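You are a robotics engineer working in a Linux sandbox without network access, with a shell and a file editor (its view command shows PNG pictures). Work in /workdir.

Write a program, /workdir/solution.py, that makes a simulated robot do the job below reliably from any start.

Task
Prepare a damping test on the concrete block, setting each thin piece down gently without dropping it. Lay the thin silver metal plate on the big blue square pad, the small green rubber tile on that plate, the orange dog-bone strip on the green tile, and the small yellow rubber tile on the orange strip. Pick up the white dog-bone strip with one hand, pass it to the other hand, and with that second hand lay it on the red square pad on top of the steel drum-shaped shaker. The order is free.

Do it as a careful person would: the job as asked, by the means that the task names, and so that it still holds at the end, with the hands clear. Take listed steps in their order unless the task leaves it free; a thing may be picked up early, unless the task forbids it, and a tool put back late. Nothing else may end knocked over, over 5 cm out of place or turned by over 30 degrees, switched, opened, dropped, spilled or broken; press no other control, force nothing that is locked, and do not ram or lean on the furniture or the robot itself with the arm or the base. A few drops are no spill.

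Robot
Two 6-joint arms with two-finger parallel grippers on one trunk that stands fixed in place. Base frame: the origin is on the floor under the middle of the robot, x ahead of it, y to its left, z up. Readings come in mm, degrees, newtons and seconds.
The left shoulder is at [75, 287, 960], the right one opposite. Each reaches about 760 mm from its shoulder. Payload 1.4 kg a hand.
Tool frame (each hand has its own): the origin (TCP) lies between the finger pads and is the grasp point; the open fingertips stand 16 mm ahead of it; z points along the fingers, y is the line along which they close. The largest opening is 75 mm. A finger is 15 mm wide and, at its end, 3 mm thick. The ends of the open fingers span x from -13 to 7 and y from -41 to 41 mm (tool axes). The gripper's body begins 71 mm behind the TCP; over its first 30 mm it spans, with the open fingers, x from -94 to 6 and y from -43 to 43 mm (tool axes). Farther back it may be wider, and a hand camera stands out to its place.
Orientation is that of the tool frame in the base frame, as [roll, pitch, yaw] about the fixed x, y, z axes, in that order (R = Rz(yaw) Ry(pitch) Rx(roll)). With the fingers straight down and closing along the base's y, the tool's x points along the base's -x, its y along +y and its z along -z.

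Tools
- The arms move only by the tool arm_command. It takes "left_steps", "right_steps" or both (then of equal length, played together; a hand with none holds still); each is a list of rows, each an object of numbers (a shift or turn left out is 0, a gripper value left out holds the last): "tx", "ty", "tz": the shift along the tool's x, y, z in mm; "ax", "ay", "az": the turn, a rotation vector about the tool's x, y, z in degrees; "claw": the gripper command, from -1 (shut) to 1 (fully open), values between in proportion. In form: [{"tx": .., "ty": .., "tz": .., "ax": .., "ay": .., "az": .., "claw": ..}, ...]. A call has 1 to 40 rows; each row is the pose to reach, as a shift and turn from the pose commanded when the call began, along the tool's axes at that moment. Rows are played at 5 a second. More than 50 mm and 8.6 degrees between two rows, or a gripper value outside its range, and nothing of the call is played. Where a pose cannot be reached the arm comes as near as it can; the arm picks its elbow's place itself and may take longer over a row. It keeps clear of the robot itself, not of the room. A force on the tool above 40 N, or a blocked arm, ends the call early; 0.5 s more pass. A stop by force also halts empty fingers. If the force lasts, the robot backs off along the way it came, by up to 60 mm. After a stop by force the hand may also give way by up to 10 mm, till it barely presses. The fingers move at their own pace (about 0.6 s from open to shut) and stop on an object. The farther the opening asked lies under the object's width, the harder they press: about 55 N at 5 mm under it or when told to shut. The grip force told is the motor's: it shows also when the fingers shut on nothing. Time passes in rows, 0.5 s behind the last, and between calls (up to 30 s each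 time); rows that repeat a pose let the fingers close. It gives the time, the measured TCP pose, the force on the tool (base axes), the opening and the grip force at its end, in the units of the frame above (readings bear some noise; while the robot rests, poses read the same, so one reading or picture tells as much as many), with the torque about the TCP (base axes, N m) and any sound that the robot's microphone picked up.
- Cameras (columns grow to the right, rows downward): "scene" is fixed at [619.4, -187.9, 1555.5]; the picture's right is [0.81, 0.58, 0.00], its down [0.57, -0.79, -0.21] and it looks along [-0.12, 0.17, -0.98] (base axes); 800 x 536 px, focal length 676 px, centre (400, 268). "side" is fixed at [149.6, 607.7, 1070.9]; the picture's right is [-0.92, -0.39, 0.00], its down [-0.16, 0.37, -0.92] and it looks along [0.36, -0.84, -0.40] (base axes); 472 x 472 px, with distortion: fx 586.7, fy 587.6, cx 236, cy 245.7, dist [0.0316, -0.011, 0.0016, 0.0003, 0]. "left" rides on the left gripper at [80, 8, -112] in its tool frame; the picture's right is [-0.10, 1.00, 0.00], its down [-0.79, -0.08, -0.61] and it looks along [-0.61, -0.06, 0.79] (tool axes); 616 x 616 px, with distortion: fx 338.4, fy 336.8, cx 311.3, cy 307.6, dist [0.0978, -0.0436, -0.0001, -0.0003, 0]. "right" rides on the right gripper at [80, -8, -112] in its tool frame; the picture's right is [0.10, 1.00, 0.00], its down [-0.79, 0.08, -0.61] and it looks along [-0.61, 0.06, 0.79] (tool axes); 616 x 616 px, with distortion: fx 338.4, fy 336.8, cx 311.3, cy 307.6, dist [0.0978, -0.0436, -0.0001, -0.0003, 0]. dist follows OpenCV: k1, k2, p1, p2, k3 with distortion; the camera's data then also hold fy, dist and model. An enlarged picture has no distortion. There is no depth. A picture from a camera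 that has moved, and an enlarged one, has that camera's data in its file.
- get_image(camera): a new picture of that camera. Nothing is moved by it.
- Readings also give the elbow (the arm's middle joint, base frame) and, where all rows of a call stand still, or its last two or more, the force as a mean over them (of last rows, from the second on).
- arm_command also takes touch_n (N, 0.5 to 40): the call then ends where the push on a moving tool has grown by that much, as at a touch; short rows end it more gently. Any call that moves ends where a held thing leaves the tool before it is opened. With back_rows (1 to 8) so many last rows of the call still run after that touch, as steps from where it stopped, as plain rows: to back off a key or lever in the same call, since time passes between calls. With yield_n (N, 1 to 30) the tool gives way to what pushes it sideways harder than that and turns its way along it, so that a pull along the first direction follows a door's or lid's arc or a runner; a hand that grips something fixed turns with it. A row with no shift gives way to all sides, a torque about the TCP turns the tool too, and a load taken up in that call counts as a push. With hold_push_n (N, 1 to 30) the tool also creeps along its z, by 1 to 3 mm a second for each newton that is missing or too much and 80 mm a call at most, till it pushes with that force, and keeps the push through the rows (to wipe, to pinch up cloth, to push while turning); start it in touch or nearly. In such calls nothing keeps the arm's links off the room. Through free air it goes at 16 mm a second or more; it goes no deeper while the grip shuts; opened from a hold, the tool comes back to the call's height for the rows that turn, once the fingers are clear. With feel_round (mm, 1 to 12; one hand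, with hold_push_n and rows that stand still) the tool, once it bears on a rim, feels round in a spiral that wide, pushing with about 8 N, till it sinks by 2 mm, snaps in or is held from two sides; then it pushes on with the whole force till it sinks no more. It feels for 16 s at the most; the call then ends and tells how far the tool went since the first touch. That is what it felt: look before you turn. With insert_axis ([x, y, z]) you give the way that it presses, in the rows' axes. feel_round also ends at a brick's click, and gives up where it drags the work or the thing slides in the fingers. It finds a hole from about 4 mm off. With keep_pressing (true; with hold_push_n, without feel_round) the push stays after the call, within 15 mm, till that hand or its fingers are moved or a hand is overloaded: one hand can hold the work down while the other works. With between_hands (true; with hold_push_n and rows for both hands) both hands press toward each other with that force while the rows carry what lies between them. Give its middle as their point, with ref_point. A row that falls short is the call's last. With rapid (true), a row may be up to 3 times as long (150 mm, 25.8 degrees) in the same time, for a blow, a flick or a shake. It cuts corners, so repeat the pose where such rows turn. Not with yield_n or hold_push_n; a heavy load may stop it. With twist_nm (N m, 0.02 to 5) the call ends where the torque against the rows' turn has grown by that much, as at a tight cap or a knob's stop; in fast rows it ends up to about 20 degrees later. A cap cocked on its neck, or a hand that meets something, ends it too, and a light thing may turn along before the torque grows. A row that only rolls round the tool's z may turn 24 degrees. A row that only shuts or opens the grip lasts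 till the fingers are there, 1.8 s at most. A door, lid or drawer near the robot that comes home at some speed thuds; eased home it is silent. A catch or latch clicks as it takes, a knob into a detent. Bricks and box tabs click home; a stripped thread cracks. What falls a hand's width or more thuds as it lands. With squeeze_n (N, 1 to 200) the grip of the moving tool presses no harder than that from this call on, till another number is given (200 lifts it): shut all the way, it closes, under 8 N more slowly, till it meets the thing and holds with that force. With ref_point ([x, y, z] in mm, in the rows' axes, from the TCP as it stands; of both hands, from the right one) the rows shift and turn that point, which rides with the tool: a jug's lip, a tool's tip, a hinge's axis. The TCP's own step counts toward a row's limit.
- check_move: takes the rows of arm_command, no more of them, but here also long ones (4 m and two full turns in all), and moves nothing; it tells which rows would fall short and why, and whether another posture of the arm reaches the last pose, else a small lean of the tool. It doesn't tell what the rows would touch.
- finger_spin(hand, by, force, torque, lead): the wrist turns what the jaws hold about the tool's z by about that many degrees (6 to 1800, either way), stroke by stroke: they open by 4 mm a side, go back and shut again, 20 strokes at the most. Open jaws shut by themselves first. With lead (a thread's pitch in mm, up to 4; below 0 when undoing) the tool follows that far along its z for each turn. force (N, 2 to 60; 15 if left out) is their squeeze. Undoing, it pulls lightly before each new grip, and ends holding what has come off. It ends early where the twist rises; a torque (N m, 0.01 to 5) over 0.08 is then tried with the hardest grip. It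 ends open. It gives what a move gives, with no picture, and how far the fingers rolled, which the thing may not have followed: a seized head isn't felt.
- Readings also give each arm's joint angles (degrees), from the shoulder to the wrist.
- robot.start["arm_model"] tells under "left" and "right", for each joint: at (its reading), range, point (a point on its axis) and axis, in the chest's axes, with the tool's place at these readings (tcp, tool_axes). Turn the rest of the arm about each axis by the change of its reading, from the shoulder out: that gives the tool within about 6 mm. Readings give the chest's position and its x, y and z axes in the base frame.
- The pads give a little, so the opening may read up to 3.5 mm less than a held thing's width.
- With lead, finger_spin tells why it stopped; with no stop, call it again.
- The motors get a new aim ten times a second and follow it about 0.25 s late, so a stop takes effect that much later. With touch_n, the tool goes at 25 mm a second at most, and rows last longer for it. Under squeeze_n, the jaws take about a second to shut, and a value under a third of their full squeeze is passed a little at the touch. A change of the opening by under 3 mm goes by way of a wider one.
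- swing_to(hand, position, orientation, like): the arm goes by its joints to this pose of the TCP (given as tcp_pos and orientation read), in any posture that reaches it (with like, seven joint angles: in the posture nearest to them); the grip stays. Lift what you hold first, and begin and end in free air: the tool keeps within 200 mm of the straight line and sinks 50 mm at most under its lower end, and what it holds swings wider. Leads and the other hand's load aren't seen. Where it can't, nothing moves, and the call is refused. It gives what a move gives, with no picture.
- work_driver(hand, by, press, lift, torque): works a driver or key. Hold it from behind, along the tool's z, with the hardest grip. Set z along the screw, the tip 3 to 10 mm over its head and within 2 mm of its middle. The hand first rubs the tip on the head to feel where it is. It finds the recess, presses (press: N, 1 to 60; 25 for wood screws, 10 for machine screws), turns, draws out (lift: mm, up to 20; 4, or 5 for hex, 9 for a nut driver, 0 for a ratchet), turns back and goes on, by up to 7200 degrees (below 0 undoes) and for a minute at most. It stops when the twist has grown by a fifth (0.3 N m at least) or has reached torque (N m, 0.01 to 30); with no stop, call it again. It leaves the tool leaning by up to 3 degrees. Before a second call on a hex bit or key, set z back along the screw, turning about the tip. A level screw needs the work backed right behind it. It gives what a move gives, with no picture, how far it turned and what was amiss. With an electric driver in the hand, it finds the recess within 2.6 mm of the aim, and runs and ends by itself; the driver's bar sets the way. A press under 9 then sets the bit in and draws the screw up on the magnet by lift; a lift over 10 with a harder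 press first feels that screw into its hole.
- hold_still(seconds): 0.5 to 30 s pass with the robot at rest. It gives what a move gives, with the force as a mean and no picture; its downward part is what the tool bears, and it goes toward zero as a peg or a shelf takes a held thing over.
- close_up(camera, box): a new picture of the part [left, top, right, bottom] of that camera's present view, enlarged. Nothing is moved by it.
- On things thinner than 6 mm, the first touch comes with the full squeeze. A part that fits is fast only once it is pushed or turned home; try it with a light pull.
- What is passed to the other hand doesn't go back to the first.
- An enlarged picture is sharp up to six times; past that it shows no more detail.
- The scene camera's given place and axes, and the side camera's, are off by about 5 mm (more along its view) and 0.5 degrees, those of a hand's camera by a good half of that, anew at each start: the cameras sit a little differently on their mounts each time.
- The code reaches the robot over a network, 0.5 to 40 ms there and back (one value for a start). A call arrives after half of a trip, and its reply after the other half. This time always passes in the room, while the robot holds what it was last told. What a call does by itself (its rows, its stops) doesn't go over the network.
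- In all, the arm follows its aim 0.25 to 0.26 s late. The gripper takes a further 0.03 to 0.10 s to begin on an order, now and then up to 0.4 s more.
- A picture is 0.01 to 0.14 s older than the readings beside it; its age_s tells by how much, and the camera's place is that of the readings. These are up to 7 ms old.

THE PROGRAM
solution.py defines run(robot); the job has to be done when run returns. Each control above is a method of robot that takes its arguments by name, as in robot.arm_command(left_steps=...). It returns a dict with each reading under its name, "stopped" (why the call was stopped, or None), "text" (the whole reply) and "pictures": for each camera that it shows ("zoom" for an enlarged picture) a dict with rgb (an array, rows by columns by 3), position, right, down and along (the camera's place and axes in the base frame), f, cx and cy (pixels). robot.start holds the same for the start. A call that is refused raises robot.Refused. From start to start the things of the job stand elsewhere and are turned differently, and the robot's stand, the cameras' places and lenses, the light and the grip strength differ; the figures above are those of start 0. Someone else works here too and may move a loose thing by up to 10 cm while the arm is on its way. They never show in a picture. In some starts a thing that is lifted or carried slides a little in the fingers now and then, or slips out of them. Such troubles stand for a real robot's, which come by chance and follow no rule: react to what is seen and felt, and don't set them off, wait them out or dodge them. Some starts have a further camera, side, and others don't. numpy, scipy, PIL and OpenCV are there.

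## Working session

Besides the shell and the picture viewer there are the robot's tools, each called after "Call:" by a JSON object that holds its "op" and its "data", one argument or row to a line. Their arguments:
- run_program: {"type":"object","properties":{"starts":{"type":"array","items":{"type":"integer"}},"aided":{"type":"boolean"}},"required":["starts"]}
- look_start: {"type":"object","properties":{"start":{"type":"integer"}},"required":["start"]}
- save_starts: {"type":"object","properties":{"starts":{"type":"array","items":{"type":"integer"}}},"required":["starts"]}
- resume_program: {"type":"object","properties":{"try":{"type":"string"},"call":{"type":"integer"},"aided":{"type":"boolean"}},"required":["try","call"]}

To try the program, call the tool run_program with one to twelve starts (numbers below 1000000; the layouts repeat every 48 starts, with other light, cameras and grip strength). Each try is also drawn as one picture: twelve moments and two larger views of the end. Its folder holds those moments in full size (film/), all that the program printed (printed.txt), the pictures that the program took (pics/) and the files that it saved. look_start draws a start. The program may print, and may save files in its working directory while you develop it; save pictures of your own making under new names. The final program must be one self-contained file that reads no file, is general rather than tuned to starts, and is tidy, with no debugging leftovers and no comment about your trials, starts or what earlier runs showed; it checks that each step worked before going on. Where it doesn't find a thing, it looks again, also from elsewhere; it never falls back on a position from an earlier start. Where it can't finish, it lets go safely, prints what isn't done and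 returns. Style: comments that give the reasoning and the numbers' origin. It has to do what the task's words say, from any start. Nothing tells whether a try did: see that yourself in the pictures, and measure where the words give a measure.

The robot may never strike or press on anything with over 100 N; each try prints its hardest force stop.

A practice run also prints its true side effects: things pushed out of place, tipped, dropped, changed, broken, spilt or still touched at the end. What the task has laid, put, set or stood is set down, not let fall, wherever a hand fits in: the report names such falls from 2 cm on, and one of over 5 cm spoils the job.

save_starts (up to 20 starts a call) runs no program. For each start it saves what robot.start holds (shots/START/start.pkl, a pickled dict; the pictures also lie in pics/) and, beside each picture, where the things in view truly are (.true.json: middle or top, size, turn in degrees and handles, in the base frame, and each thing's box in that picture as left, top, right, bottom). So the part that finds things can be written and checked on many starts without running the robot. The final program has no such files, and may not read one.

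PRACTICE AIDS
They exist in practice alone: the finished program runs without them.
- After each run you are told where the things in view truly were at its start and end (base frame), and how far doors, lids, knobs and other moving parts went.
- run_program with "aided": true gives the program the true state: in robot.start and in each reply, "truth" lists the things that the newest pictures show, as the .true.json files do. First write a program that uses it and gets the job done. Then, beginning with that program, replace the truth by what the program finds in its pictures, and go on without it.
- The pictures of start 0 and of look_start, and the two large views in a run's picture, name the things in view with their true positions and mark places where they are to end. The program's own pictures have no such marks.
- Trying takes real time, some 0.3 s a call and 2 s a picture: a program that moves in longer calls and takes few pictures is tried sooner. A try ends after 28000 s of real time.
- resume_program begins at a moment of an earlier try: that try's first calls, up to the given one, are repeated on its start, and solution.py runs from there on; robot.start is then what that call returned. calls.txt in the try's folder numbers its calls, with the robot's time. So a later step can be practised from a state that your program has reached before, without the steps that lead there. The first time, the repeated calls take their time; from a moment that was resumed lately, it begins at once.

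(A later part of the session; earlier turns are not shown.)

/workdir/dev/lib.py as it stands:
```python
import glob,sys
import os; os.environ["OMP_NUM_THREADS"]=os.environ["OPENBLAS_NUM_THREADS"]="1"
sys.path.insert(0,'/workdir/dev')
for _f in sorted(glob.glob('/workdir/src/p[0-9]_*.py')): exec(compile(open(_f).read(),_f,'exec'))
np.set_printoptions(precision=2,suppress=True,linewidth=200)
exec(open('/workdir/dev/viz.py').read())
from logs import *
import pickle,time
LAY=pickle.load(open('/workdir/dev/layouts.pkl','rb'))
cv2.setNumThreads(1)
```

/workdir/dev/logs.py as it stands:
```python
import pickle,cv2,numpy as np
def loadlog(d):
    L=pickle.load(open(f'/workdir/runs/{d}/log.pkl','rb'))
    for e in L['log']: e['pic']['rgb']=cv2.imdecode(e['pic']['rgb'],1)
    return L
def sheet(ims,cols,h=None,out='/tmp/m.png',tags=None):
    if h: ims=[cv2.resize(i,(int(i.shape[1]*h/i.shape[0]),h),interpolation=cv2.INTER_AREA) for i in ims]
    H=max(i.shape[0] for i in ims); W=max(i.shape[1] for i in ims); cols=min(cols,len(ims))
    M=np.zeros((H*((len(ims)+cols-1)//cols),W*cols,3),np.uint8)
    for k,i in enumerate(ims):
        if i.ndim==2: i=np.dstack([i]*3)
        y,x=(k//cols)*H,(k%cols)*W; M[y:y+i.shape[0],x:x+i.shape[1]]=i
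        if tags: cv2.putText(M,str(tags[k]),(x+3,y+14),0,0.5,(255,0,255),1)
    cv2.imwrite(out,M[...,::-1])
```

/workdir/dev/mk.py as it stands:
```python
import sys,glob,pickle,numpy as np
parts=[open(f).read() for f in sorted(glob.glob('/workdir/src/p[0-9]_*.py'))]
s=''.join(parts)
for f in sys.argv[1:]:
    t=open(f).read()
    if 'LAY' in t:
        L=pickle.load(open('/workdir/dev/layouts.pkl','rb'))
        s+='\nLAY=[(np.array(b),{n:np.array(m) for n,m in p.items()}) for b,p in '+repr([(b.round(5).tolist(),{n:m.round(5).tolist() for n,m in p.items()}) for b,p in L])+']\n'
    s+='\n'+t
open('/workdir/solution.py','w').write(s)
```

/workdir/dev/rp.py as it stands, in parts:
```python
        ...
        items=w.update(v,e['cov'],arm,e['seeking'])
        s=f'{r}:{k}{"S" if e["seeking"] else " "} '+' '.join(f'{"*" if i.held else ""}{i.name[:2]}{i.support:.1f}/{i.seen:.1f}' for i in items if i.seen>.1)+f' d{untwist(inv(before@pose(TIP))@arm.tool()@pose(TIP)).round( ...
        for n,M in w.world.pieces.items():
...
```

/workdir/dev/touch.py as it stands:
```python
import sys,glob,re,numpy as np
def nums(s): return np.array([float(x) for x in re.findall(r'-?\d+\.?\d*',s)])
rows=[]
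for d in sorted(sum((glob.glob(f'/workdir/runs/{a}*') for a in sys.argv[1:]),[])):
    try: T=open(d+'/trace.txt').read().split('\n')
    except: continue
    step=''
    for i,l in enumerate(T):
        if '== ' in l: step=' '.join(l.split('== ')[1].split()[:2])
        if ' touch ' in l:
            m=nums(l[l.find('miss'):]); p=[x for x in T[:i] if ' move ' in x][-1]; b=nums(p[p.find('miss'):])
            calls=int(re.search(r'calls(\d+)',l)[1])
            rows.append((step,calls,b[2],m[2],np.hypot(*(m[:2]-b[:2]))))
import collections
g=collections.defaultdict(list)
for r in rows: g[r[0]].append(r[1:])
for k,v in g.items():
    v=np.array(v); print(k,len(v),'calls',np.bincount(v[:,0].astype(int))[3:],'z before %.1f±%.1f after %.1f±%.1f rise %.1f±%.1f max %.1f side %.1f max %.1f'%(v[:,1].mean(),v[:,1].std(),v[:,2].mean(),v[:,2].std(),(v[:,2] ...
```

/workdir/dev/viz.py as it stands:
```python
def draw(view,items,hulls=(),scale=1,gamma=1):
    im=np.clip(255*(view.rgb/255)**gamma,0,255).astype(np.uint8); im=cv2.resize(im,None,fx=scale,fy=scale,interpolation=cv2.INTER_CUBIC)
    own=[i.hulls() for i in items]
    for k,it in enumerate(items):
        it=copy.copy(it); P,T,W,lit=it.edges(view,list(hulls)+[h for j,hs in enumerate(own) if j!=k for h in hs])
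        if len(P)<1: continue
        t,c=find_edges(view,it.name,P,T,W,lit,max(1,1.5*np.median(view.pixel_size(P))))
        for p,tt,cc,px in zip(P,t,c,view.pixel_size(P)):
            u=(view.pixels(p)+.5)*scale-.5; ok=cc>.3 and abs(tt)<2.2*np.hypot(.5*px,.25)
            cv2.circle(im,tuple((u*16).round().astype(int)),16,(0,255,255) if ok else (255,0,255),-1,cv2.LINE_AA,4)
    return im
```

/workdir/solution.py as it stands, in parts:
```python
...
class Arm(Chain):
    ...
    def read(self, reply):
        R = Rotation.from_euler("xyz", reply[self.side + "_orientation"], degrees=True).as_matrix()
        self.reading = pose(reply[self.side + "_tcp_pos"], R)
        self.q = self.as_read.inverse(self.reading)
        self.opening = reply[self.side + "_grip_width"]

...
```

```bash
cd /workdir; sed -i 's/{"\*" if i.held else ""}//' dev/rp.py; grep -n "held" dev/viz.py dev/logs.py src/*.py | grep -v '"""' | grep -v "#" | cut -c1-160; python3 dev/mk.py exp/debug.py; python3 -c "import ast;ast.parse(open('solution.py').read())"; python3 -m pyflakes solution.py 2>/dev/null | head; cd dev; python3 rp.py 3 400 1 013_start9:3,16,28
```

```text
src/p7_job.py:343:        held = [arm.load for arm in self.arms if arm.load]
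src/p7_job.py:345:        ready = held or [n for n in undone if GOAL[n] not in undone]
013_start9:3S gr1.0/0.5 ye1.0/0.6 or0.9/0.9 wh1.0/0.9 bo0.9/0.1 d[ -0.2 -10.3   3.8   1.    1.1  -0.1] 1.3s
013_start9:16S bl1.0/0.6 gr1.0/0.9 pl0.9/1.0 bo1.0/0.2 d[-1.7  0.3 -2.7  0.  -0.3 -0.1] 0.9s
013_start9:28S bl1.0/0.6 ye0.9/1.0 or1.0/0.5 bo0.9/0.3 d[2.8 0.1 1.5 0.  0.4 0.1] dhold[-0.1  0.  -0.1 -0.3  0.3  0.2] 0.9s
```

Call:
{"op": "run_program", "data": {
  "starts": [9,17,18,19,20,21,22,23,24,25,26,27]
}}

```text
start 9: the program ran to its end; ended at 276 s after 150 calls; force stops 0; side effects: none; picture: runs/014_start9/film.png
truly, at the start (base frame, mm): shim middle [398.0, -147.0, 551.0], turned -153.0 degrees; impact pad middle [440.0, -64.0, 560.0], turned -82.0 degrees; rubber sample middle [427.0, 134.0, 558.0], turned -158.0 degrees; tensile coupon middle [549.0, 100.0, 553.0], turned 9.0 degrees; tensile coupon middle [550.0, 145.0, 553.0], turned 0.0 degrees; impact pad middle [620.0, -120.0, 896.0], turned -90.0 degrees; rubber sample middle [485.0, 25.0, 580.0], turned -90.0 degrees; specimen shaker table middle [623.0, -124.0, 868.0], slid to -0.0 (shut -5.0, open 5.0)
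truly, at the end (base frame, mm): shim middle [441.0, -64.0, 571.0], turned -141.0 degrees; impact pad middle [440.0, -64.0, 560.0], turned -82.0 degrees; rubber sample middle [443.0, -67.0, 580.0], turned 160.0 degrees; tensile coupon middle [445.0, -69.0, 591.0], turned -29.0 degrees; tensile coupon middle [622.0, -120.0, 909.0], turned -171.0 degrees; impact pad middle [620.0, -120.0, 896.0], turned -90.0 degrees; rubber sample middle [446.0, -70.0, 602.0], turned -120.0 degrees; sweep controller power switch middle [402.0, -456.0, 616.0], turned to -0.0 degrees (shut 0.0, open 44.0); sweep controller level dial middle [407.0, -530.0, 619.0], turned to 0.0 degrees (shut 0.0, open 100.0); right wing middle [728.0, 519.0, 979.0], turned to 0.0 degrees (shut -5.0, open 5.0); specimen shaker table middle [623.0, -124.0, 868.0], slid to -0.0 (shut -5.0, open 5.0); sweep controller start button middle [412.0, -604.0, 617.0], slid to -0.0 (shut 0.0, open 3.0)
truly, parts that move: specimen shaker table slides from -5 (shut) to 5 (open) mm: -0 at the start, -0.2 to -0 on the way, -0 at the end; sweep controller power switch turns from 0 (shut) to 44 (open) degrees: -0 at the start, -0 to -0 on the way, -0 at the end; sweep controller level dial turns from 0 (shut) to 100 (open) degrees: 0 at the start, 0 to 0 on the way, 0 at the end; grey cooling blower speed dial turns from 0 (shut) to 100 (open) degrees: 0 at the start, 0 to 0 on the way, 0 at the end; right wing turns from -5 (shut) to 5 (open) degrees: 0 at the start, 0 to 0 on the way, 0 at the end; sweep controller start button slides from 0 (shut) to 3 (open) mm: -0 at the start, -0 to -0 on the way, -0 at the end
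Done: the stack stands on the blue pad and the white strip lies on the red pad.
calls 150 looks 52 cpu 60

start 17: the program ran to its end; ended at 301 s after 166 calls; force stops 0; side effects: none; picture: runs/014_start17/film.png
truly, at the start (base frame, mm): shim middle [550.0, -121.0, 551.0], turned 83.0 degrees; impact pad middle [433.0, -62.0, 560.0], turned -40.0 degrees; rubber sample middle [349.0, -2.0, 558.0], turned -79.0 degrees; tensile coupon middle [557.0, 206.0, 553.0], turned 29.0 degrees; tensile coupon middle [436.0, 85.0, 553.0], turned 93.0 degrees; impact pad middle [665.0, 0.0, 896.0], turned -45.0 degrees; rubber sample middle [467.0, 7.0, 580.0], turned -45.0 degrees; right wing middle [289.0, 528.0, 979.0], turned to 0.0 degrees (shut -5.0, open 5.0); right aileron middle [587.0, 419.0, 966.0], turned to -0.0 degrees (shut -20.0, open 20.0); specimen shaker table middle [670.0, -1.0, 868.0], slid to -0.0 (shut -5.0, open 5.0)
truly, at the end (base frame, mm): shim middle [433.0, -63.0, 571.0], turned 130.0 degrees; impact pad middle [433.0, -62.0, 560.0], turned -40.0 degrees; rubber sample middle [435.0, -65.0, 580.0], turned -39.0 degrees; tensile coupon middle [436.0, -67.0, 591.0], turned -39.0 degrees; tensile coupon middle [667.0, 1.0, 909.0], turned 21.0 degrees; impact pad middle [665.0, 0.0, 896.0], turned -45.0 degrees; rubber sample middle [436.0, -68.0, 602.0], turned -128.0 degrees; right wing middle [289.0, 528.0, 979.0], turned to 0.0 degrees (shut -5.0, open 5.0); right aileron middle [587.0, 419.0, 966.0], turned to -0.0 degrees (shut -20.0, open 20.0); specimen shaker table middle [670.0, -1.0, 868.0], slid to -0.0 (shut -5.0, open 5.0)
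truly, parts that move: right wing turns from -5 (shut) to 5 (open) degrees: 0 at the start, 0 to 0 on the way, 0 at the end; right aileron turns from -20 (shut) to 20 (open) degrees: -0 at the start, -0 to -0 on the way, -0 at the end; specimen shaker table slides from -5 (shut) to 5 (open) mm: -0 at the start, -0 to -0 on the way, -0 at the end; sweep controller power switch turns from 0 (shut) to 44 (open) degrees: -0 at the start, -0 to -0 on the way, -0 at the end; sweep controller level dial turns from 0 (shut) to 100 (open) degrees: 0 at the start, 0 to 0 on the way, 0 at the end
Done: the stack stands on the blue pad and the white strip lies on the red pad.
calls 166 looks 55 cpu 63

start 18: the program ran to its end; ended at 259 s after 135 calls; force stops 0; side effects: none; picture: runs/014_start18/film.png
truly, at the start (base frame, mm): shim middle [395.0, -100.0, 551.0], turned 20.0 degrees; impact pad middle [360.0, 15.0, 560.0], turned -90.0 degrees; rubber sample middle [361.0, 107.0, 558.0], turned 161.0 degrees; tensile coupon middle [543.0, 77.0, 553.0], turned 165.0 degrees; tensile coupon middle [517.0, 151.0, 553.0], turned -176.0 degrees; impact pad middle [570.0, -120.0, 896.0], turned -90.0 degrees; rubber sample middle [435.0, 25.0, 580.0], turned -90.0 degrees; specimen shaker table middle [573.0, -124.0, 868.0], slid to -0.0 (shut -5.0, open 5.0)
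truly, at the end (base frame, mm): shim middle [363.0, 17.0, 571.0], turned 49.0 degrees; impact pad middle [360.0, 15.0, 560.0], turned -90.0 degrees; rubber sample middle [364.0, 18.0, 580.0], turned 141.0 degrees; tensile coupon middle [364.0, 17.0, 591.0], turned 130.0 degrees; tensile coupon middle [575.0, -118.0, 909.0], turned 10.0 degrees; impact pad middle [570.0, -120.0, 896.0], turned -90.0 degrees; rubber sample middle [364.0, 18.0, 602.0], turned -139.0 degrees; right wing middle [678.0, 519.0, 979.0], turned to 0.0 degrees (shut -5.0, open 5.0); sweep controller power switch middle [352.0, -456.0, 616.0], turned to -0.0 degrees (shut 0.0, open 44.0); specimen shaker table middle [573.0, -124.0, 868.0], slid to -0.0 (shut -5.0, open 5.0); sweep controller level dial middle [357.0, -530.0, 619.0], turned to 0.0 degrees (shut 0.0, open 100.0); sweep controller start button middle [362.0, -604.0, 617.0], slid to -0.0 (shut 0.0, open 3.0)
truly, parts that move: specimen shaker table slides from -5 (shut) to 5 (open) mm: -0 at the start, -0.2 to -0 on the way, -0 at the end; sweep controller power switch turns from 0 (shut) to 44 (open) degrees: -0 at the start, -0 to -0 on the way, -0 at the end; sweep controller level dial turns from 0 (shut) to 100 (open) degrees: 0 at the start, 0 to 0 on the way, 0 at the end; grey cooling blower speed dial turns from 0 (shut) to 100 (open) degrees: 0 at the start, 0 to 0 on the way, 0 at the end; right wing turns from -5 (shut) to 5 (open) degrees: 0 at the start, 0 to 0 on the way, 0 at the end; sweep controller start button slides from 0 (shut) to 3 (open) mm: -0 at the start, -0 to -0 on the way, -0 at the end
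Done: the stack stands on the blue pad and the white strip lies on the red pad.
calls 135 looks 49 cpu 67

start 19: the program ran to its end; ended at 280 s after 142 calls; force stops 0; side effects: none; picture: runs/014_start19/film.png
truly, at the start (base frame, mm): shim middle [396.0, -187.0, 551.0], turned -86.0 degrees; impact pad middle [413.0, -88.0, 560.0], turned -86.0 degrees; rubber sample middle [390.0, 126.0, 558.0], turned 85.0 degrees; tensile coupon middle [525.0, 86.0, 553.0], turned -167.0 degrees; tensile coupon middle [550.0, 145.0, 553.0], turned 0.0 degrees; impact pad middle [620.0, -120.0, 896.0], turned -90.0 degrees; rubber sample middle [485.0, 25.0, 580.0], turned -90.0 degrees; specimen shaker table middle [623.0, -124.0, 868.0], slid to -0.0 (shut -5.0, open 5.0)
truly, at the end (base frame, mm): shim middle [416.0, -87.0, 571.0], turned -81.0 degrees; impact pad middle [413.0, -88.0, 560.0], turned -86.0 degrees; rubber sample middle [415.0, -87.0, 580.0], turned 140.0 degrees; tensile coupon middle [417.0, -89.0, 591.0], turned 140.0 degrees; tensile coupon middle [622.0, -119.0, 909.0], turned -171.0 degrees; impact pad middle [620.0, -120.0, 896.0], turned -90.0 degrees; rubber sample middle [419.0, -91.0, 602.0], turned -130.0 degrees; sweep controller power switch middle [402.0, -456.0, 616.0], turned to -0.0 degrees (shut 0.0, open 44.0); sweep controller level dial middle [407.0, -530.0, 619.0], turned to 0.0 degrees (shut 0.0, open 100.0); right wing middle [728.0, 519.0, 979.0], turned to 0.0 degrees (shut -5.0, open 5.0); specimen shaker table middle [623.0, -124.0, 868.0], slid to -0.1 (shut -5.0, open 5.0); sweep controller start button middle [412.0, -604.0, 617.0], slid to -0.0 (shut 0.0, open 3.0)
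truly, parts that move: specimen shaker table slides from -5 (shut) to 5 (open) mm: -0 at the start, -0.2 to -0 on the way, -0.1 at the end; sweep controller power switch turns from 0 (shut) to 44 (open) degrees: -0 at the start, -0 to -0 on the way, -0 at the end; sweep controller level dial turns from 0 (shut) to 100 (open) degrees: 0 at the start, 0 to 0 on the way, 0 at the end; grey cooling blower speed dial turns from 0 (shut) to 100 (open) degrees: 0 at the start, 0 to 0 on the way, 0 at the end; right wing turns from -5 (shut) to 5 (open) degrees: 0 at the start, 0 to 0 on the way, 0 at the end; sweep controller start button slides from 0 (shut) to 3 (open) mm: -0 at the start, -0 to -0 on the way, -0 at the end
Done: the stack stands on the blue pad and the white strip lies on the red pad.
calls 142 looks 49 cpu 62

start 20: the program ran to its end; ended at 266 s after 137 calls; force stops 0; side effects: none; picture: runs/014_start20/film.png
truly, at the start (base frame, mm): shim middle [514.0, -81.0, 551.0], turned 143.0 degrees; impact pad middle [395.0, -42.0, 560.0], turned -128.0 degrees; rubber sample middle [352.0, 40.0, 558.0], turned 129.0 degrees; tensile coupon middle [516.0, 159.0, 553.0], turned 38.0 degrees; tensile coupon middle [473.0, 196.0, 553.0], turned 52.0 degrees; impact pad middle [665.0, 0.0, 896.0], turned -45.0 degrees; rubber sample middle [467.0, 7.0, 580.0], turned -45.0 degrees; right wing middle [289.0, 528.0, 979.0], turned to 0.0 degrees (shut -5.0, open 5.0); right aileron middle [586.0, 419.0, 966.0], turned to -0.0 degrees (shut -20.0, open 20.0)
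truly, at the end (base frame, mm): shim middle [396.0, -44.0, 571.0], turned 129.0 degrees; impact pad middle [396.0, -42.0, 560.0], turned -128.0 degrees; rubber sample middle [397.0, -45.0, 580.0], turned -140.0 degrees; tensile coupon middle [399.0, -47.0, 591.0], turned -50.0 degrees; tensile coupon middle [668.0, 3.0, 909.0], turned -139.0 degrees; impact pad middle [665.0, 0.0, 896.0], turned -45.0 degrees; rubber sample middle [401.0, -47.0, 602.0], turned -138.0 degrees; right wing middle [289.0, 528.0, 979.0], turned to 0.0 degrees (shut -5.0, open 5.0); right aileron middle [586.0, 419.0, 966.0], turned to -0.0 degrees (shut -20.0, open 20.0); specimen shaker table middle [670.0, 0.0, 868.0], slid to -0.0 (shut -5.0, open 5.0)
truly, parts that move: right wing turns from -5 (shut) to 5 (open) degrees: 0 at the start, 0 to 0 on the way, 0 at the end; right aileron turns from -20 (shut) to 20 (open) degrees: -0 at the start, -0 to -0 on the way, -0 at the end; specimen shaker table slides from -5 (shut) to 5 (open) mm: -0 at the start, -0.1 to -0 on the way, -0 at the end; sweep controller power switch turns from 0 (shut) to 44 (open) degrees: -0 at the start, -0 to -0 on the way, -0 at the end
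Done: the stack stands on the blue pad and the white strip lies on the red pad.
calls 137 looks 49 cpu 62

start 21: the program ran to its end; ended at 247 s after 129 calls; force stops 0; side effects: none; picture: runs/014_start21/film.png
truly, at the start (base frame, mm): shim middle [437.0, -195.0, 551.0], turned -170.0 degrees; impact pad middle [404.0, -130.0, 560.0], turned -102.0 degrees; rubber sample middle [435.0, 42.0, 558.0], turned 6.0 degrees; tensile coupon middle [568.0, 33.0, 553.0], turned 18.0 degrees; tensile coupon middle [550.0, 95.0, 553.0], turned 0.0 degrees; impact pad middle [620.0, -170.0, 896.0], turned -90.0 degrees; rubber sample middle [485.0, -25.0, 580.0], turned -90.0 degrees; specimen shaker table middle [623.0, -174.0, 868.0], slid to -0.0 (shut -5.0, open 5.0)
truly, at the end (base frame, mm): shim middle [402.0, -131.0, 571.0], turned -180.0 degrees; impact pad middle [405.0, -130.0, 560.0], turned -102.0 degrees; rubber sample middle [401.0, -131.0, 580.0], turned -59.0 degrees; tensile coupon middle [404.0, -129.0, 591.0], turned 31.0 degrees; tensile coupon middle [624.0, -169.0, 909.0], turned -170.0 degrees; impact pad middle [620.0, -170.0, 896.0], turned -90.0 degrees; rubber sample middle [406.0, -126.0, 602.0], turned -58.0 degrees; specimen shaker table middle [623.0, -174.0, 868.0], slid to -0.1 (shut -5.0, open 5.0); sweep controller power switch middle [402.0, -506.0, 616.0], turned to -0.0 degrees (shut 0.0, open 44.0); right wing middle [728.0, 468.0, 979.0], turned to 0.0 degrees (shut -5.0, open 5.0); sweep controller level dial middle [407.0, -580.0, 619.0], turned to 0.0 degrees (shut 0.0, open 100.0)
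truly, parts that move: specimen shaker table slides from -5 (shut) to 5 (open) mm: -0 at the start, -0.3 to -0 on the way, -0.1 at the end; sweep controller power switch turns from 0 (shut) to 44 (open) degrees: -0 at the start, -0 to -0 on the way, -0 at the end; sweep controller level dial turns from 0 (shut) to 100 (open) degrees: 0 at the start, 0 to 0 on the way, 0 at the end; grey cooling blower speed dial turns from 0 (shut) to 100 (open) degrees: 0 at the start, 0 to 0 on the way, 0 at the end; right wing turns from -5 (shut) to 5 (open) degrees: 0 at the start, 0 to 0 on the way, 0 at the end; aircraft propeller turns from 0 (shut) to 360 (open) degrees: -0 at the start, -0 to -0 on the way, -0 at the end
Done: the stack stands on the blue pad and the white strip lies on the red pad.
calls 129 looks 49 cpu 60

start 22: the program ran to its end; ended at 258 s after 133 calls; force stops 0; side effects: none; picture: runs/014_start22/film.png
truly, at the start (base frame, mm): shim middle [375.0, -124.0, 551.0], turned -99.0 degrees; impact pad middle [360.0, -35.0, 560.0], turned -90.0 degrees; rubber sample middle [356.0, 64.0, 558.0], turned 140.0 degrees; tensile coupon middle [456.0, 62.0, 553.0], turned 99.0 degrees; tensile coupon middle [564.0, 97.0, 553.0], turned -12.0 degrees; impact pad middle [570.0, -170.0, 896.0], turned -90.0 degrees; rubber sample middle [435.0, -25.0, 580.0], turned -90.0 degrees; specimen shaker table middle [573.0, -174.0, 868.0], slid to -0.0 (shut -5.0, open 5.0)
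truly, at the end (base frame, mm): shim middle [362.0, -34.0, 571.0], turned -140.0 degrees; impact pad middle [360.0, -35.0, 560.0], turned -90.0 degrees; rubber sample middle [364.0, -35.0, 580.0], turned 130.0 degrees; tensile coupon middle [365.0, -36.0, 591.0], turned 130.0 degrees; tensile coupon middle [573.0, -169.0, 909.0], turned -171.0 degrees; impact pad middle [570.0, -170.0, 896.0], turned -90.0 degrees; rubber sample middle [367.0, -37.0, 602.0], turned -140.0 degrees; right wing middle [678.0, 469.0, 979.0], turned to 0.0 degrees (shut -5.0, open 5.0); specimen shaker table middle [573.0, -174.0, 868.0], slid to -0.1 (shut -5.0, open 5.0); sweep controller power switch middle [352.0, -506.0, 616.0], turned to -0.0 degrees (shut 0.0, open 44.0); sweep controller level dial middle [357.0, -580.0, 619.0], turned to 0.0 degrees (shut 0.0, open 100.0)
truly, parts that move: specimen shaker table slides from -5 (shut) to 5 (open) mm: -0 at the start, -0.2 to -0 on the way, -0.1 at the end; sweep controller power switch turns from 0 (shut) to 44 (open) degrees: -0 at the start, -0 to -0 on the way, -0 at the end; sweep controller level dial turns from 0 (shut) to 100 (open) degrees: 0 at the start, 0 to 0 on the way, 0 at the end; grey cooling blower speed dial turns from 0 (shut) to 100 (open) degrees: 0 at the start, 0 to 0 on the way, 0 at the end; right wing turns from -5 (shut) to 5 (open) degrees: 0 at the start, 0 to 0 on the way, 0 at the end; aircraft propeller turns from 0 (shut) to 360 (open) degrees: -0 at the start, -0 to -0 on the way, -0 at the end
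Done: the stack stands on the blue pad and the white strip lies on the red pad.
calls 133 looks 49 cpu 66

start 23: the program ran to its end; ended at 261 s after 139 calls; force stops 0; side effects: none; picture: runs/014_start23/film.png
truly, at the start (base frame, mm): shim middle [478.0, -129.0, 551.0], turned -26.0 degrees; impact pad middle [453.0, -3.0, 560.0], turned 174.0 degrees; rubber sample middle [452.0, 97.0, 558.0], turned 152.0 degrees; tensile coupon middle [610.0, 100.0, 553.0], turned 6.0 degrees; tensile coupon middle [600.0, 145.0, 553.0], turned 0.0 degrees; impact pad middle [670.0, -120.0, 896.0], turned -90.0 degrees; rubber sample middle [535.0, 25.0, 580.0], turned -90.0 degrees; specimen shaker table middle [673.0, -124.0, 868.0], slid to -0.0 (shut -5.0, open 5.0)
truly, at the end (base frame, mm): shim middle [454.0, -3.0, 571.0], turned 39.0 degrees; impact pad middle [453.0, -3.0, 560.0], turned 175.0 degrees; rubber sample middle [456.0, -5.0, 580.0], turned 51.0 degrees; tensile coupon middle [457.0, -4.0, 591.0], turned -40.0 degrees; tensile coupon middle [673.0, -119.0, 909.0], turned -160.0 degrees; impact pad middle [670.0, -120.0, 896.0], turned -90.0 degrees; rubber sample middle [460.0, -5.0, 602.0], turned -130.0 degrees; sweep controller power switch middle [452.0, -456.0, 616.0], turned to -0.0 degrees (shut 0.0, open 44.0); sweep controller level dial middle [457.0, -530.0, 619.0], turned to 0.0 degrees (shut 0.0, open 100.0); sweep controller start button middle [462.0, -604.0, 617.0], slid to -0.0 (shut 0.0, open 3.0)
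truly, parts that move: specimen shaker table slides from -5 (shut) to 5 (open) mm: -0 at the start, -0.2 to -0 on the way, -0 at the end; sweep controller power switch turns from 0 (shut) to 44 (open) degrees: -0 at the start, -0 to -0 on the way, -0 at the end; sweep controller level dial turns from 0 (shut) to 100 (open) degrees: 0 at the start, 0 to 0 on the way, 0 at the end; sweep controller start button slides from 0 (shut) to 3 (open) mm: -0 at the start, -0 to -0 on the way, -0 at the end; grey cooling blower speed dial turns from 0 (shut) to 100 (open) degrees: 0 at the start, 0 to 0 on the way, 0 at the end
Done: the stack stands on the blue pad and the white strip lies on the red pad.
calls 139 looks 50 cpu 57

start 24: the program ran to its end; ended at 270 s after 145 calls; force stops 0; side effects: none; picture: runs/014_start24/film.png
truly, at the start (base frame, mm): shim middle [445.0, -188.0, 551.0], turned 72.0 degrees; impact pad middle [397.0, -37.0, 560.0], turned 77.0 degrees; rubber sample middle [447.0, 59.0, 558.0], turned 21.0 degrees; tensile coupon middle [597.0, 24.0, 553.0], turned 5.0 degrees; tensile coupon middle [560.0, 94.0, 553.0], turned 15.0 degrees; impact pad middle [620.0, -170.0, 896.0], turned -90.0 degrees; rubber sample middle [485.0, -25.0, 580.0], turned -90.0 degrees; specimen shaker table middle [623.0, -174.0, 868.0], slid to -0.0 (shut -5.0, open 5.0)
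truly, at the end (base frame, mm): shim middle [399.0, -37.0, 571.0], turned 40.0 degrees; impact pad middle [397.0, -37.0, 560.0], turned 77.0 degrees; rubber sample middle [399.0, -37.0, 580.0], turned -40.0 degrees; tensile coupon middle [399.0, -38.0, 591.0], turned -40.0 degrees; tensile coupon middle [623.0, -169.0, 909.0], turned -170.0 degrees; impact pad middle [620.0, -170.0, 896.0], turned -90.0 degrees; rubber sample middle [399.0, -40.0, 602.0], turned -41.0 degrees; specimen shaker table middle [623.0, -174.0, 868.0], slid to -0.0 (shut -5.0, open 5.0); sweep controller power switch middle [402.0, -506.0, 616.0], turned to -0.0 degrees (shut 0.0, open 44.0); right wing middle [728.0, 468.0, 979.0], turned to 0.0 degrees (shut -5.0, open 5.0); sweep controller level dial middle [407.0, -580.0, 619.0], turned to 0.0 degrees (shut 0.0, open 100.0)
truly, parts that move: specimen shaker table slides from -5 (shut) to 5 (open) mm: -0 at the start, -0.2 to -0 on the way, -0 at the end; sweep controller power switch turns from 0 (shut) to 44 (open) degrees: -0 at the start, -0 to -0 on the way, -0 at the end; sweep controller level dial turns from 0 (shut) to 100 (open) degrees: 0 at the start, 0 to 0 on the way, 0 at the end; right wing turns from -5 (shut) to 5 (open) degrees: 0 at the start, 0 to 0 on the way, 0 at the end; aircraft propeller turns from 0 (shut) to 360 (open) degrees: -0 at the start, -0 to -0 on the way, -0 at the end; grey cooling blower speed dial turns from 0 (shut) to 100 (open) degrees: 0 at the start, 0 to 0 on the way, 0 at the end
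Done: the stack stands on the blue pad and the white strip lies on the red pad.
calls 145 looks 50 cpu 58

start 25: the program ran to its end; ended at 5 s after 5 calls; force stops 0; side effects: none; picture: runs/014_start25/film.png
truly, at the start (base frame, mm): shim middle [362.0, -210.0, 551.0], turned 143.0 degrees; impact pad middle [359.0, 74.0, 560.0], turned -169.0 degrees; rubber sample middle [351.0, 155.0, 558.0], turned 6.0 degrees; tensile coupon middle [518.0, 78.0, 553.0], turned 172.0 degrees; tensile coupon middle [591.0, 139.0, 553.0], turned -180.0 degrees; impact pad middle [570.0, -120.0, 896.0], turned -90.0 degrees; rubber sample middle [435.0, 25.0, 580.0], turned -90.0 degrees; specimen shaker table middle [573.0, -124.0, 868.0], slid to -0.0 (shut -5.0, open 5.0)
truly, at the end (base frame, mm): shim middle [362.0, -210.0, 551.0], turned 143.0 degrees; impact pad middle [359.0, 74.0, 560.0], turned -169.0 degrees; rubber sample middle [351.0, 155.0, 558.0], turned 6.0 degrees; tensile coupon middle [518.0, 78.0, 553.0], turned 172.0 degrees; tensile coupon middle [591.0, 139.0, 553.0], turned -180.0 degrees; impact pad middle [570.0, -120.0, 896.0], turned -90.0 degrees; rubber sample middle [435.0, 25.0, 580.0], turned -90.0 degrees; specimen shaker table middle [573.0, -124.0, 868.0], slid to -0.0 (shut -5.0, open 5.0)
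truly, parts that move: specimen shaker table slides from -5 (shut) to 5 (open) mm: -0 at the start, -0 to -0 on the way, -0 at the end
Nothing is done: the shaker was not found.
calls 5 looks 0 cpu 6

start 26: the program ran to its end; ended at 257 s after 138 calls; force stops 0; side effects: none; picture: runs/014_start26/film.png
truly, at the start (base frame, mm): shim middle [569.0, -214.0, 551.0], turned 52.0 degrees; impact pad middle [482.0, -100.0, 560.0], turned 78.0 degrees; rubber sample middle [370.0, 8.0, 558.0], turned 148.0 degrees; tensile coupon middle [470.0, 96.0, 553.0], turned 45.0 degrees; tensile coupon middle [499.0, 187.0, 553.0], turned 43.0 degrees; impact pad middle [665.0, 0.0, 896.0], turned -45.0 degrees; rubber sample middle [467.0, 7.0, 580.0], turned -45.0 degrees; right wing middle [289.0, 528.0, 979.0], turned to 0.0 degrees (shut -5.0, open 5.0)
truly, at the end (base frame, mm): shim middle [486.0, -98.0, 571.0], turned 30.0 degrees; impact pad middle [483.0, -100.0, 560.0], turned 78.0 degrees; rubber sample middle [485.0, -98.0, 580.0], turned -150.0 degrees; tensile coupon middle [487.0, -96.0, 591.0], turned 30.0 degrees; tensile coupon middle [668.0, 3.0, 909.0], turned -150.0 degrees; impact pad middle [665.0, 0.0, 896.0], turned -45.0 degrees; rubber sample middle [491.0, -92.0, 602.0], turned -59.0 degrees; right wing middle [289.0, 528.0, 979.0], turned to 0.0 degrees (shut -5.0, open 5.0); specimen shaker table middle [670.0, 0.0, 868.0], slid to -0.0 (shut -5.0, open 5.0)
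truly, parts that move: right wing turns from -5 (shut) to 5 (open) degrees: 0 at the start, 0 to 0 on the way, 0 at the end; grey cooling blower speed dial turns from 0 (shut) to 100 (open) degrees: 0 at the start, 0 to 0 on the way, 0 at the end; specimen shaker table slides from -5 (shut) to 5 (open) mm: -0 at the start, -0.1 to -0 on the way, -0 at the end; sweep controller power switch turns from 0 (shut) to 44 (open) degrees: -0 at the start, -0 to -0 on the way, -0 at the end; sweep controller level dial turns from 0 (shut) to 100 (open) degrees: 0 at the start, 0 to 0 on the way, 0 at the end; right aileron turns from -20 (shut) to 20 (open) degrees: -0 at the start, -0 to -0 on the way, -0 at the end
Done: the stack stands on the blue pad and the white strip lies on the red pad.
calls 138 looks 50 cpu 62

start 27: the program ran to its end; ended at 270 s after 141 calls; force stops 0; side effects: none; picture: runs/014_start27/film.png
truly, at the start (base frame, mm): shim middle [473.0, -209.0, 551.0], turned -84.0 degrees; impact pad middle [399.0, -15.0, 560.0], turned 99.0 degrees; rubber sample middle [410.0, 85.0, 558.0], turned -104.0 degrees; tensile coupon middle [541.0, 80.0, 553.0], turned 174.0 degrees; tensile coupon middle [597.0, 143.0, 553.0], turned -9.0 degrees; impact pad middle [620.0, -120.0, 896.0], turned -90.0 degrees; rubber sample middle [485.0, 25.0, 580.0], turned -90.0 degrees; sweep controller power switch middle [402.0, -456.0, 616.0], turned to -0.0 degrees (shut 0.0, open 44.0); sweep controller level dial middle [407.0, -530.0, 619.0], turned to 0.0 degrees (shut 0.0, open 100.0)
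truly, at the end (base frame, mm): shim middle [402.0, -11.0, 571.0], turned -51.0 degrees; impact pad middle [399.0, -15.0, 560.0], turned 99.0 degrees; rubber sample middle [404.0, -14.0, 580.0], turned -139.0 degrees; tensile coupon middle [405.0, -15.0, 591.0], turned 130.0 degrees; tensile coupon middle [624.0, -119.0, 909.0], turned -171.0 degrees; impact pad middle [620.0, -120.0, 896.0], turned -90.0 degrees; rubber sample middle [405.0, -16.0, 602.0], turned -140.0 degrees; sweep controller power switch middle [402.0, -456.0, 616.0], turned to -0.0 degrees (shut 0.0, open 44.0); sweep controller level dial middle [407.0, -530.0, 619.0], turned to 0.0 degrees (shut 0.0, open 100.0); right wing middle [728.0, 519.0, 979.0], turned to 0.0 degrees (shut -5.0, open 5.0); specimen shaker table middle [623.0, -124.0, 868.0], slid to -0.0 (shut -5.0, open 5.0); sweep controller start button middle [412.0, -604.0, 617.0], slid to -0.0 (shut 0.0, open 3.0)
truly, parts that move: sweep controller power switch turns from 0 (shut) to 44 (open) degrees: -0 at the start, -0 to -0 on the way, -0 at the end; sweep controller level dial turns from 0 (shut) to 100 (open) degrees: 0 at the start, 0 to 0 on the way, 0 at the end; specimen shaker table slides from -5 (shut) to 5 (open) mm: -0 at the start, -0.2 to -0 on the way, -0 at the end; sweep controller start button slides from 0 (shut) to 3 (open) mm: -0 at the start, -0 to -0 on the way, -0 at the end; grey cooling blower speed dial turns from 0 (shut) to 100 (open) degrees: 0 at the start, 0 to 0 on the way, 0 at the end; right wing turns from -5 (shut) to 5 (open) degrees: 0 at the start, 0 to 0 on the way, 0 at the end
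Done: the stack stands on the blue pad and the white strip lies on the red pad.
calls 141 looks 50 cpu 64
```

```bash
cd /workdir; python3 dev/an.py 014 | cut -c1-520; python3 dev/touch.py 014; ls runs/014_start25/pics; python3 - <<'E'
import sys,cv2,glob; sys.path.insert(0,'dev')
from logs import sheet
fs=sorted(glob.glob('runs/014_start25/pics/000*.png'))
sheet([cv2.imread(f)[...,::-1] for f in fs],2,536,tags=[f[-12:] for f in fs])
E
```

```text
014_start9 wL-47/40 H1.0/z625/-48/35 pR0/20 gL0/20 oL-16/15 yL-7/50
      @11 pick-wh grip l 0 -> 22.6 59.6N moved[ 3.6 -1.7  0.2] | @52 pick-pl grip r 0 -> 28.6 59.6N moved[ 4.7  1.1 -0.1] | lay-pl:touch x2 | @95 lay-gr borne True calls3 miss[-1.9  0.1 -1. ] F[-4.2  4.5   | @136 lay-ye path least5 0.0s
014_start17 wL-47/30 H0.8/z625/-54/45 pR0/-20 gL0/15 oL-47/25 yL0/50/k-10
      @10 pick-wh grip l 0 -> 22.9 55.8N moved[ 3.  -1.3 -0. ] | @12 hand-wh path least7 0.5s | pick-pl:touch x3 | @117 pick-or grip l 0 -> 22.7 56.2N moved[ 6.8 -3.1  0.2] | lay-or:touch x2 | @150 lay-ye path least7 0.4s
014_start18 wL-47/40 H1.0/z625/-48/35 pR0/35 gR0/15 oL-47/20 yL0/50
      look11S hand-wh dhold[1.2 0.1 4.5 0.1 3.4 0.1] | @99 lay-or path least5 0.5s | @121 lay-ye path least6 0.3s
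014_start19 wL-47/40 H1.0/z625/-48/35 pR0/0 gL0/20 oL0/15 yL-7/50
      @11 pick-wh grip l 0 -> 22.6 57.4N moved[ 4.3 -1.4  0.3] | @126 lay-ye path least6 0.0s | @135 lay-ye borne True calls2 miss[ 0.8 -3.5  2.1] F[-0.4  1.3  
014_start20 wL-47/30 H0.8/z625/-48/50 pL-7/40/k10 gR0/15 oL-47/30 yL0/50/k-10
      @11 pick-wh grip l 0 -> 22.7 55.0N moved[ 4.8 -2.3  0.3] | @122 lay-ye path least6 0.5s
014_start21 wL-47/40 H1.0/z625/-48/35 pR0/-5 gR0/15 oR0/40 yR-7/45/k-10
      @11 pick-wh grip l 0 -> 23.0 49.4N moved[ 2.8 -1.7  0.2] | @47 pick-pl grip r 0 -> 58.9 49.4N moved[ 3.6  0.7 -0.6] | @114 lay-ye path least5 0.2s
014_start22 wL-47/40 H1.0/z625/-48/35 pR0/10 gR0/15 oL-47/15 yL0/45
      @12 pick-wh grip l 0 -> 22.6 57.0N moved[ 4.8 -0.8  1.2] | @95 lay-or path least6 0.2s | @126 lay-ye borne True calls3 miss[ 1.3 -3.7  0.7] F[-0.5  2.1  
014_start23 wL-47/30 H0.9/z625/-54/40 pR0/25 gL0/15 gL0/15 oL-47/25 yL-7/50
      @12 pick-wh borne True calls3 miss[-1.   0.1 -2.6] F[-5.1  1.7   | @51 pick-pl grip r 0 -> 28.6 57.1N moved[3.9 2.5 1.1] | look24S gr->57mm,-0d | @77 pick-gr grip l 0 -> 42.8 56.9N moved[3.2 0.7 0.3] | @100 pick-or grip l 0 -> 22.7 56.9N moved[ 2.5 -1.9  0.3] | @124 lay-ye path least5 0.2s
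014_start24 wL-47/40 H1.0/z625/-48/35 pR0/35 gL0/15 gL0/15 oL-16/40/k-10 yL0/55
      @12 pick-wh grip l 0 -> 22.8 58.9N moved[ 4.1 -1.1  1.2] | look24S gr->60mm,-5d | @100 pick-or borne True calls2 miss[-2.6  2.7  0. ] F[-7.8  5.3 1 | @102 pick-or grip l 0 -> 6.9 59.1N moved[ 3.9 -2.6  1.1] | @128 lay-ye path least5 0.3s
014_start25 
014_start26 wL-47/30 H0.8/z625/-54/45 pR0/15 gR0/20 oR-47/15 yR-7/50
      @11 pick-wh grip l 0 -> 22.8 54.1N moved[ 3.3 -0.5  0.5] | look16S ye->76mm,1d | look20S ye->75mm,-0d | @67 pick-gr path least6 0.6s | @84 lay-gr borne True calls3 miss[-3.2 -2.6 -1. ] F[-5.  -2.4   | @122 lay-ye path least6 0.3s | @131 lay-ye borne True calls2 miss[3.2 1.8 0.5] F[-3.4 -1.3  6.7
014_start27 wL-47/40 H1.0/z625/-48/35 pR0/45 gL0/15 oL-47/15 yL-7/50
      @12 pick-wh grip l 0 -> 22.8 57.6N moved[ 3.1 -1.4  0.7] | look11S hand-wh dhold[-1.1  0.   4.9 -0.1 -3.3  0.1] | @99 pick-or grip l 0 -> 22.7 57.8N moved[ 4.3 -1.7  0.3] | @125 lay-ye path least6 0.3s
pick white 11 calls [1] z before 0.8±0.4 after 0.3±1.0 rise -0.5±0.7 max -0.1 side 0.3 max 1.3
lay white 11 calls [] z before 1.2±0.6 after 0.9±0.6 rise -0.3±0.3 max 0.1 side 0.5 max 1.4
pick plate 13 calls [3] z before 1.9±0.9 after 1.7±0.9 rise -0.2±0.2 max 0.1 side 0.4 max 1.5
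lay plate 12 calls [] z before 0.6±0.4 after 0.3±0.4 rise -0.3±0.2 max -0.1 side 0.4 max 2.0
lay green 11 calls [3] z before 0.1±0.4 after -0.2±0.5 rise -0.3±0.2 max 0.1 side 0.3 max 0.5
pick orange 11 calls [] z before 1.3±0.7 after 1.1±0.7 rise -0.2±0.1 max -0.1 side 0.3 max 1.4
lay orange 12 calls [] z before 0.8±0.5 after 0.4±0.4 rise -0.4±0.2 max -0.2 side 0.5 max 0.8
lay yellow 11 calls [2] z before 1.0±0.7 after 0.7±0.6 rise -0.3±0.5 max 0.2 side 1.3 max 2.8
000_left.json
000_left.png
000_right.json
000_right.png
000_scene.json
000_scene.png
000_side.json
000_side.png
003_scene.json
003_scene.png
004_left.json
004_left.png
005_right.json
005_right.png
```

View /tmp/m.png

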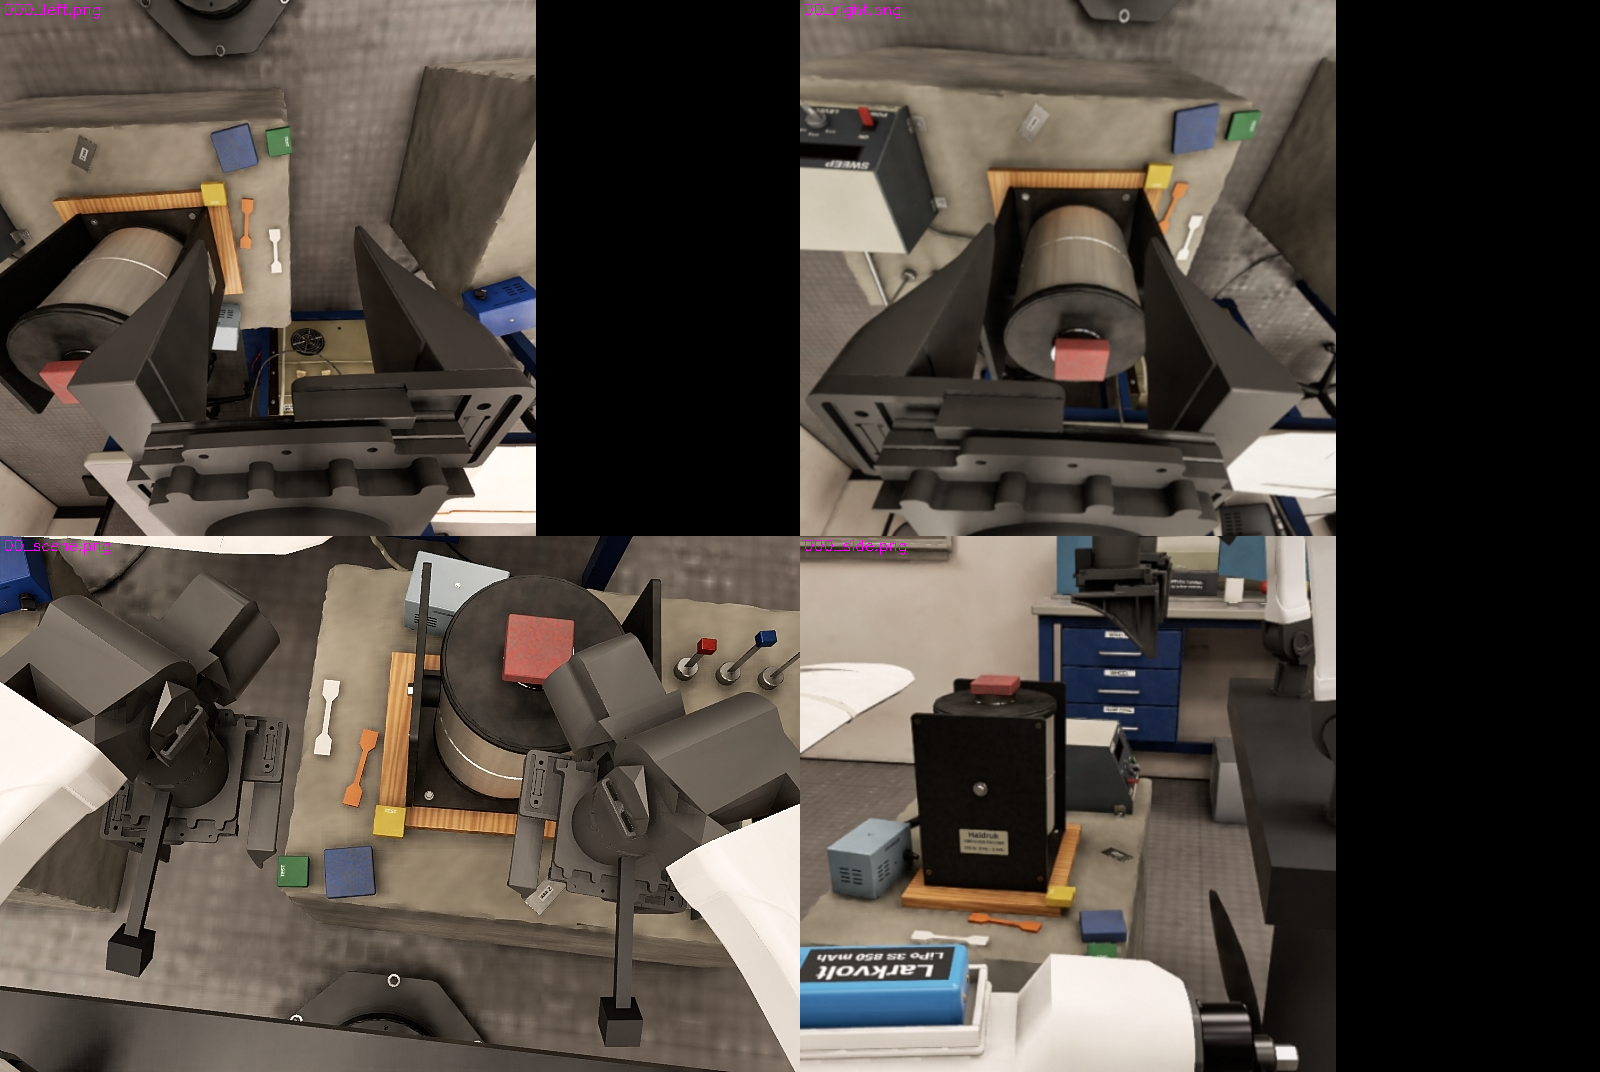

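```bash
cd /workdir; ls shots | sort -n | tr '\n' ' '; cat dev/t_watch.py | head -50
```

```text
0 1 2 3 4 5 6 7 8 9 10 11 12 13 14 15 16 17 18 19 20 21 22 23 24 25 26 27 28 29 30 31 32 33 34 35 36 37 38 39 40 41 42 43 44 45 46 47 48 49 50 51 52 53 54 55 56 57 58 59 from lib import *
import geo
ims=[];tags=[]
for s in map(int,sys.argv[1:]):
    st=geo.load(s); B,P=LAY[s%48]; t0=time.time()
    class R: start=st
    arms={k:Arm(R,k) for k in OTHER}; w=Watch(R,arms)
    upd=w.update
    def u(view,*a,**k):
        it=upd(view,*a,**k); ims.append(draw(view,it)); tags.append(s); return it
    w.update=u
    def rep():
        d=np.median([w.world.pieces[n][:2,3]-P[n][:2,3] for n in w.world.pieces],0)
        o=f'd{d.round(0)} b{(untwist(inv(B)@pose((*-d,0))@w.world.bench)[[0,1,5]]).round(0)}'
        for n in PIECES:
            if n not in w.world.pieces: o+=f' {n[:2]} --- '; continue
            M=w.world.pieces[n]; e=norm(M[:3,3]-P[n][:3,3]-(*d,0)); ey=wrap(yaw_of(M)-yaw_of(P[n]),symmetry(n))
            o+=f' {n[:2]}{e:4.1f}{"!" if e>8 or abs(ey)>6 else " "}'
        return o
    if not w.survey(View(st['pictures']['scene'],w.gains['scene'])): print(s,'NO BENCH'); continue
    line=f'{s:2d} '+rep(); t1=time.time()
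    for k,a in arms.items():
        w.look(a,True,View(st['pictures'][k],w.gains[k])); line+=f' |{k[0]} '+''.join(sorted(n[0] for n in w.confirmed))
    w.centre()
    print(line,'\n   ',rep(),' '.join(str(a.error.round(1)) for a in arms.values()),'%.1f %.1f'%(t1-t0,time.time()-t1),flush=True)
sheet(ims[:12],3,400,tags=tags)
```

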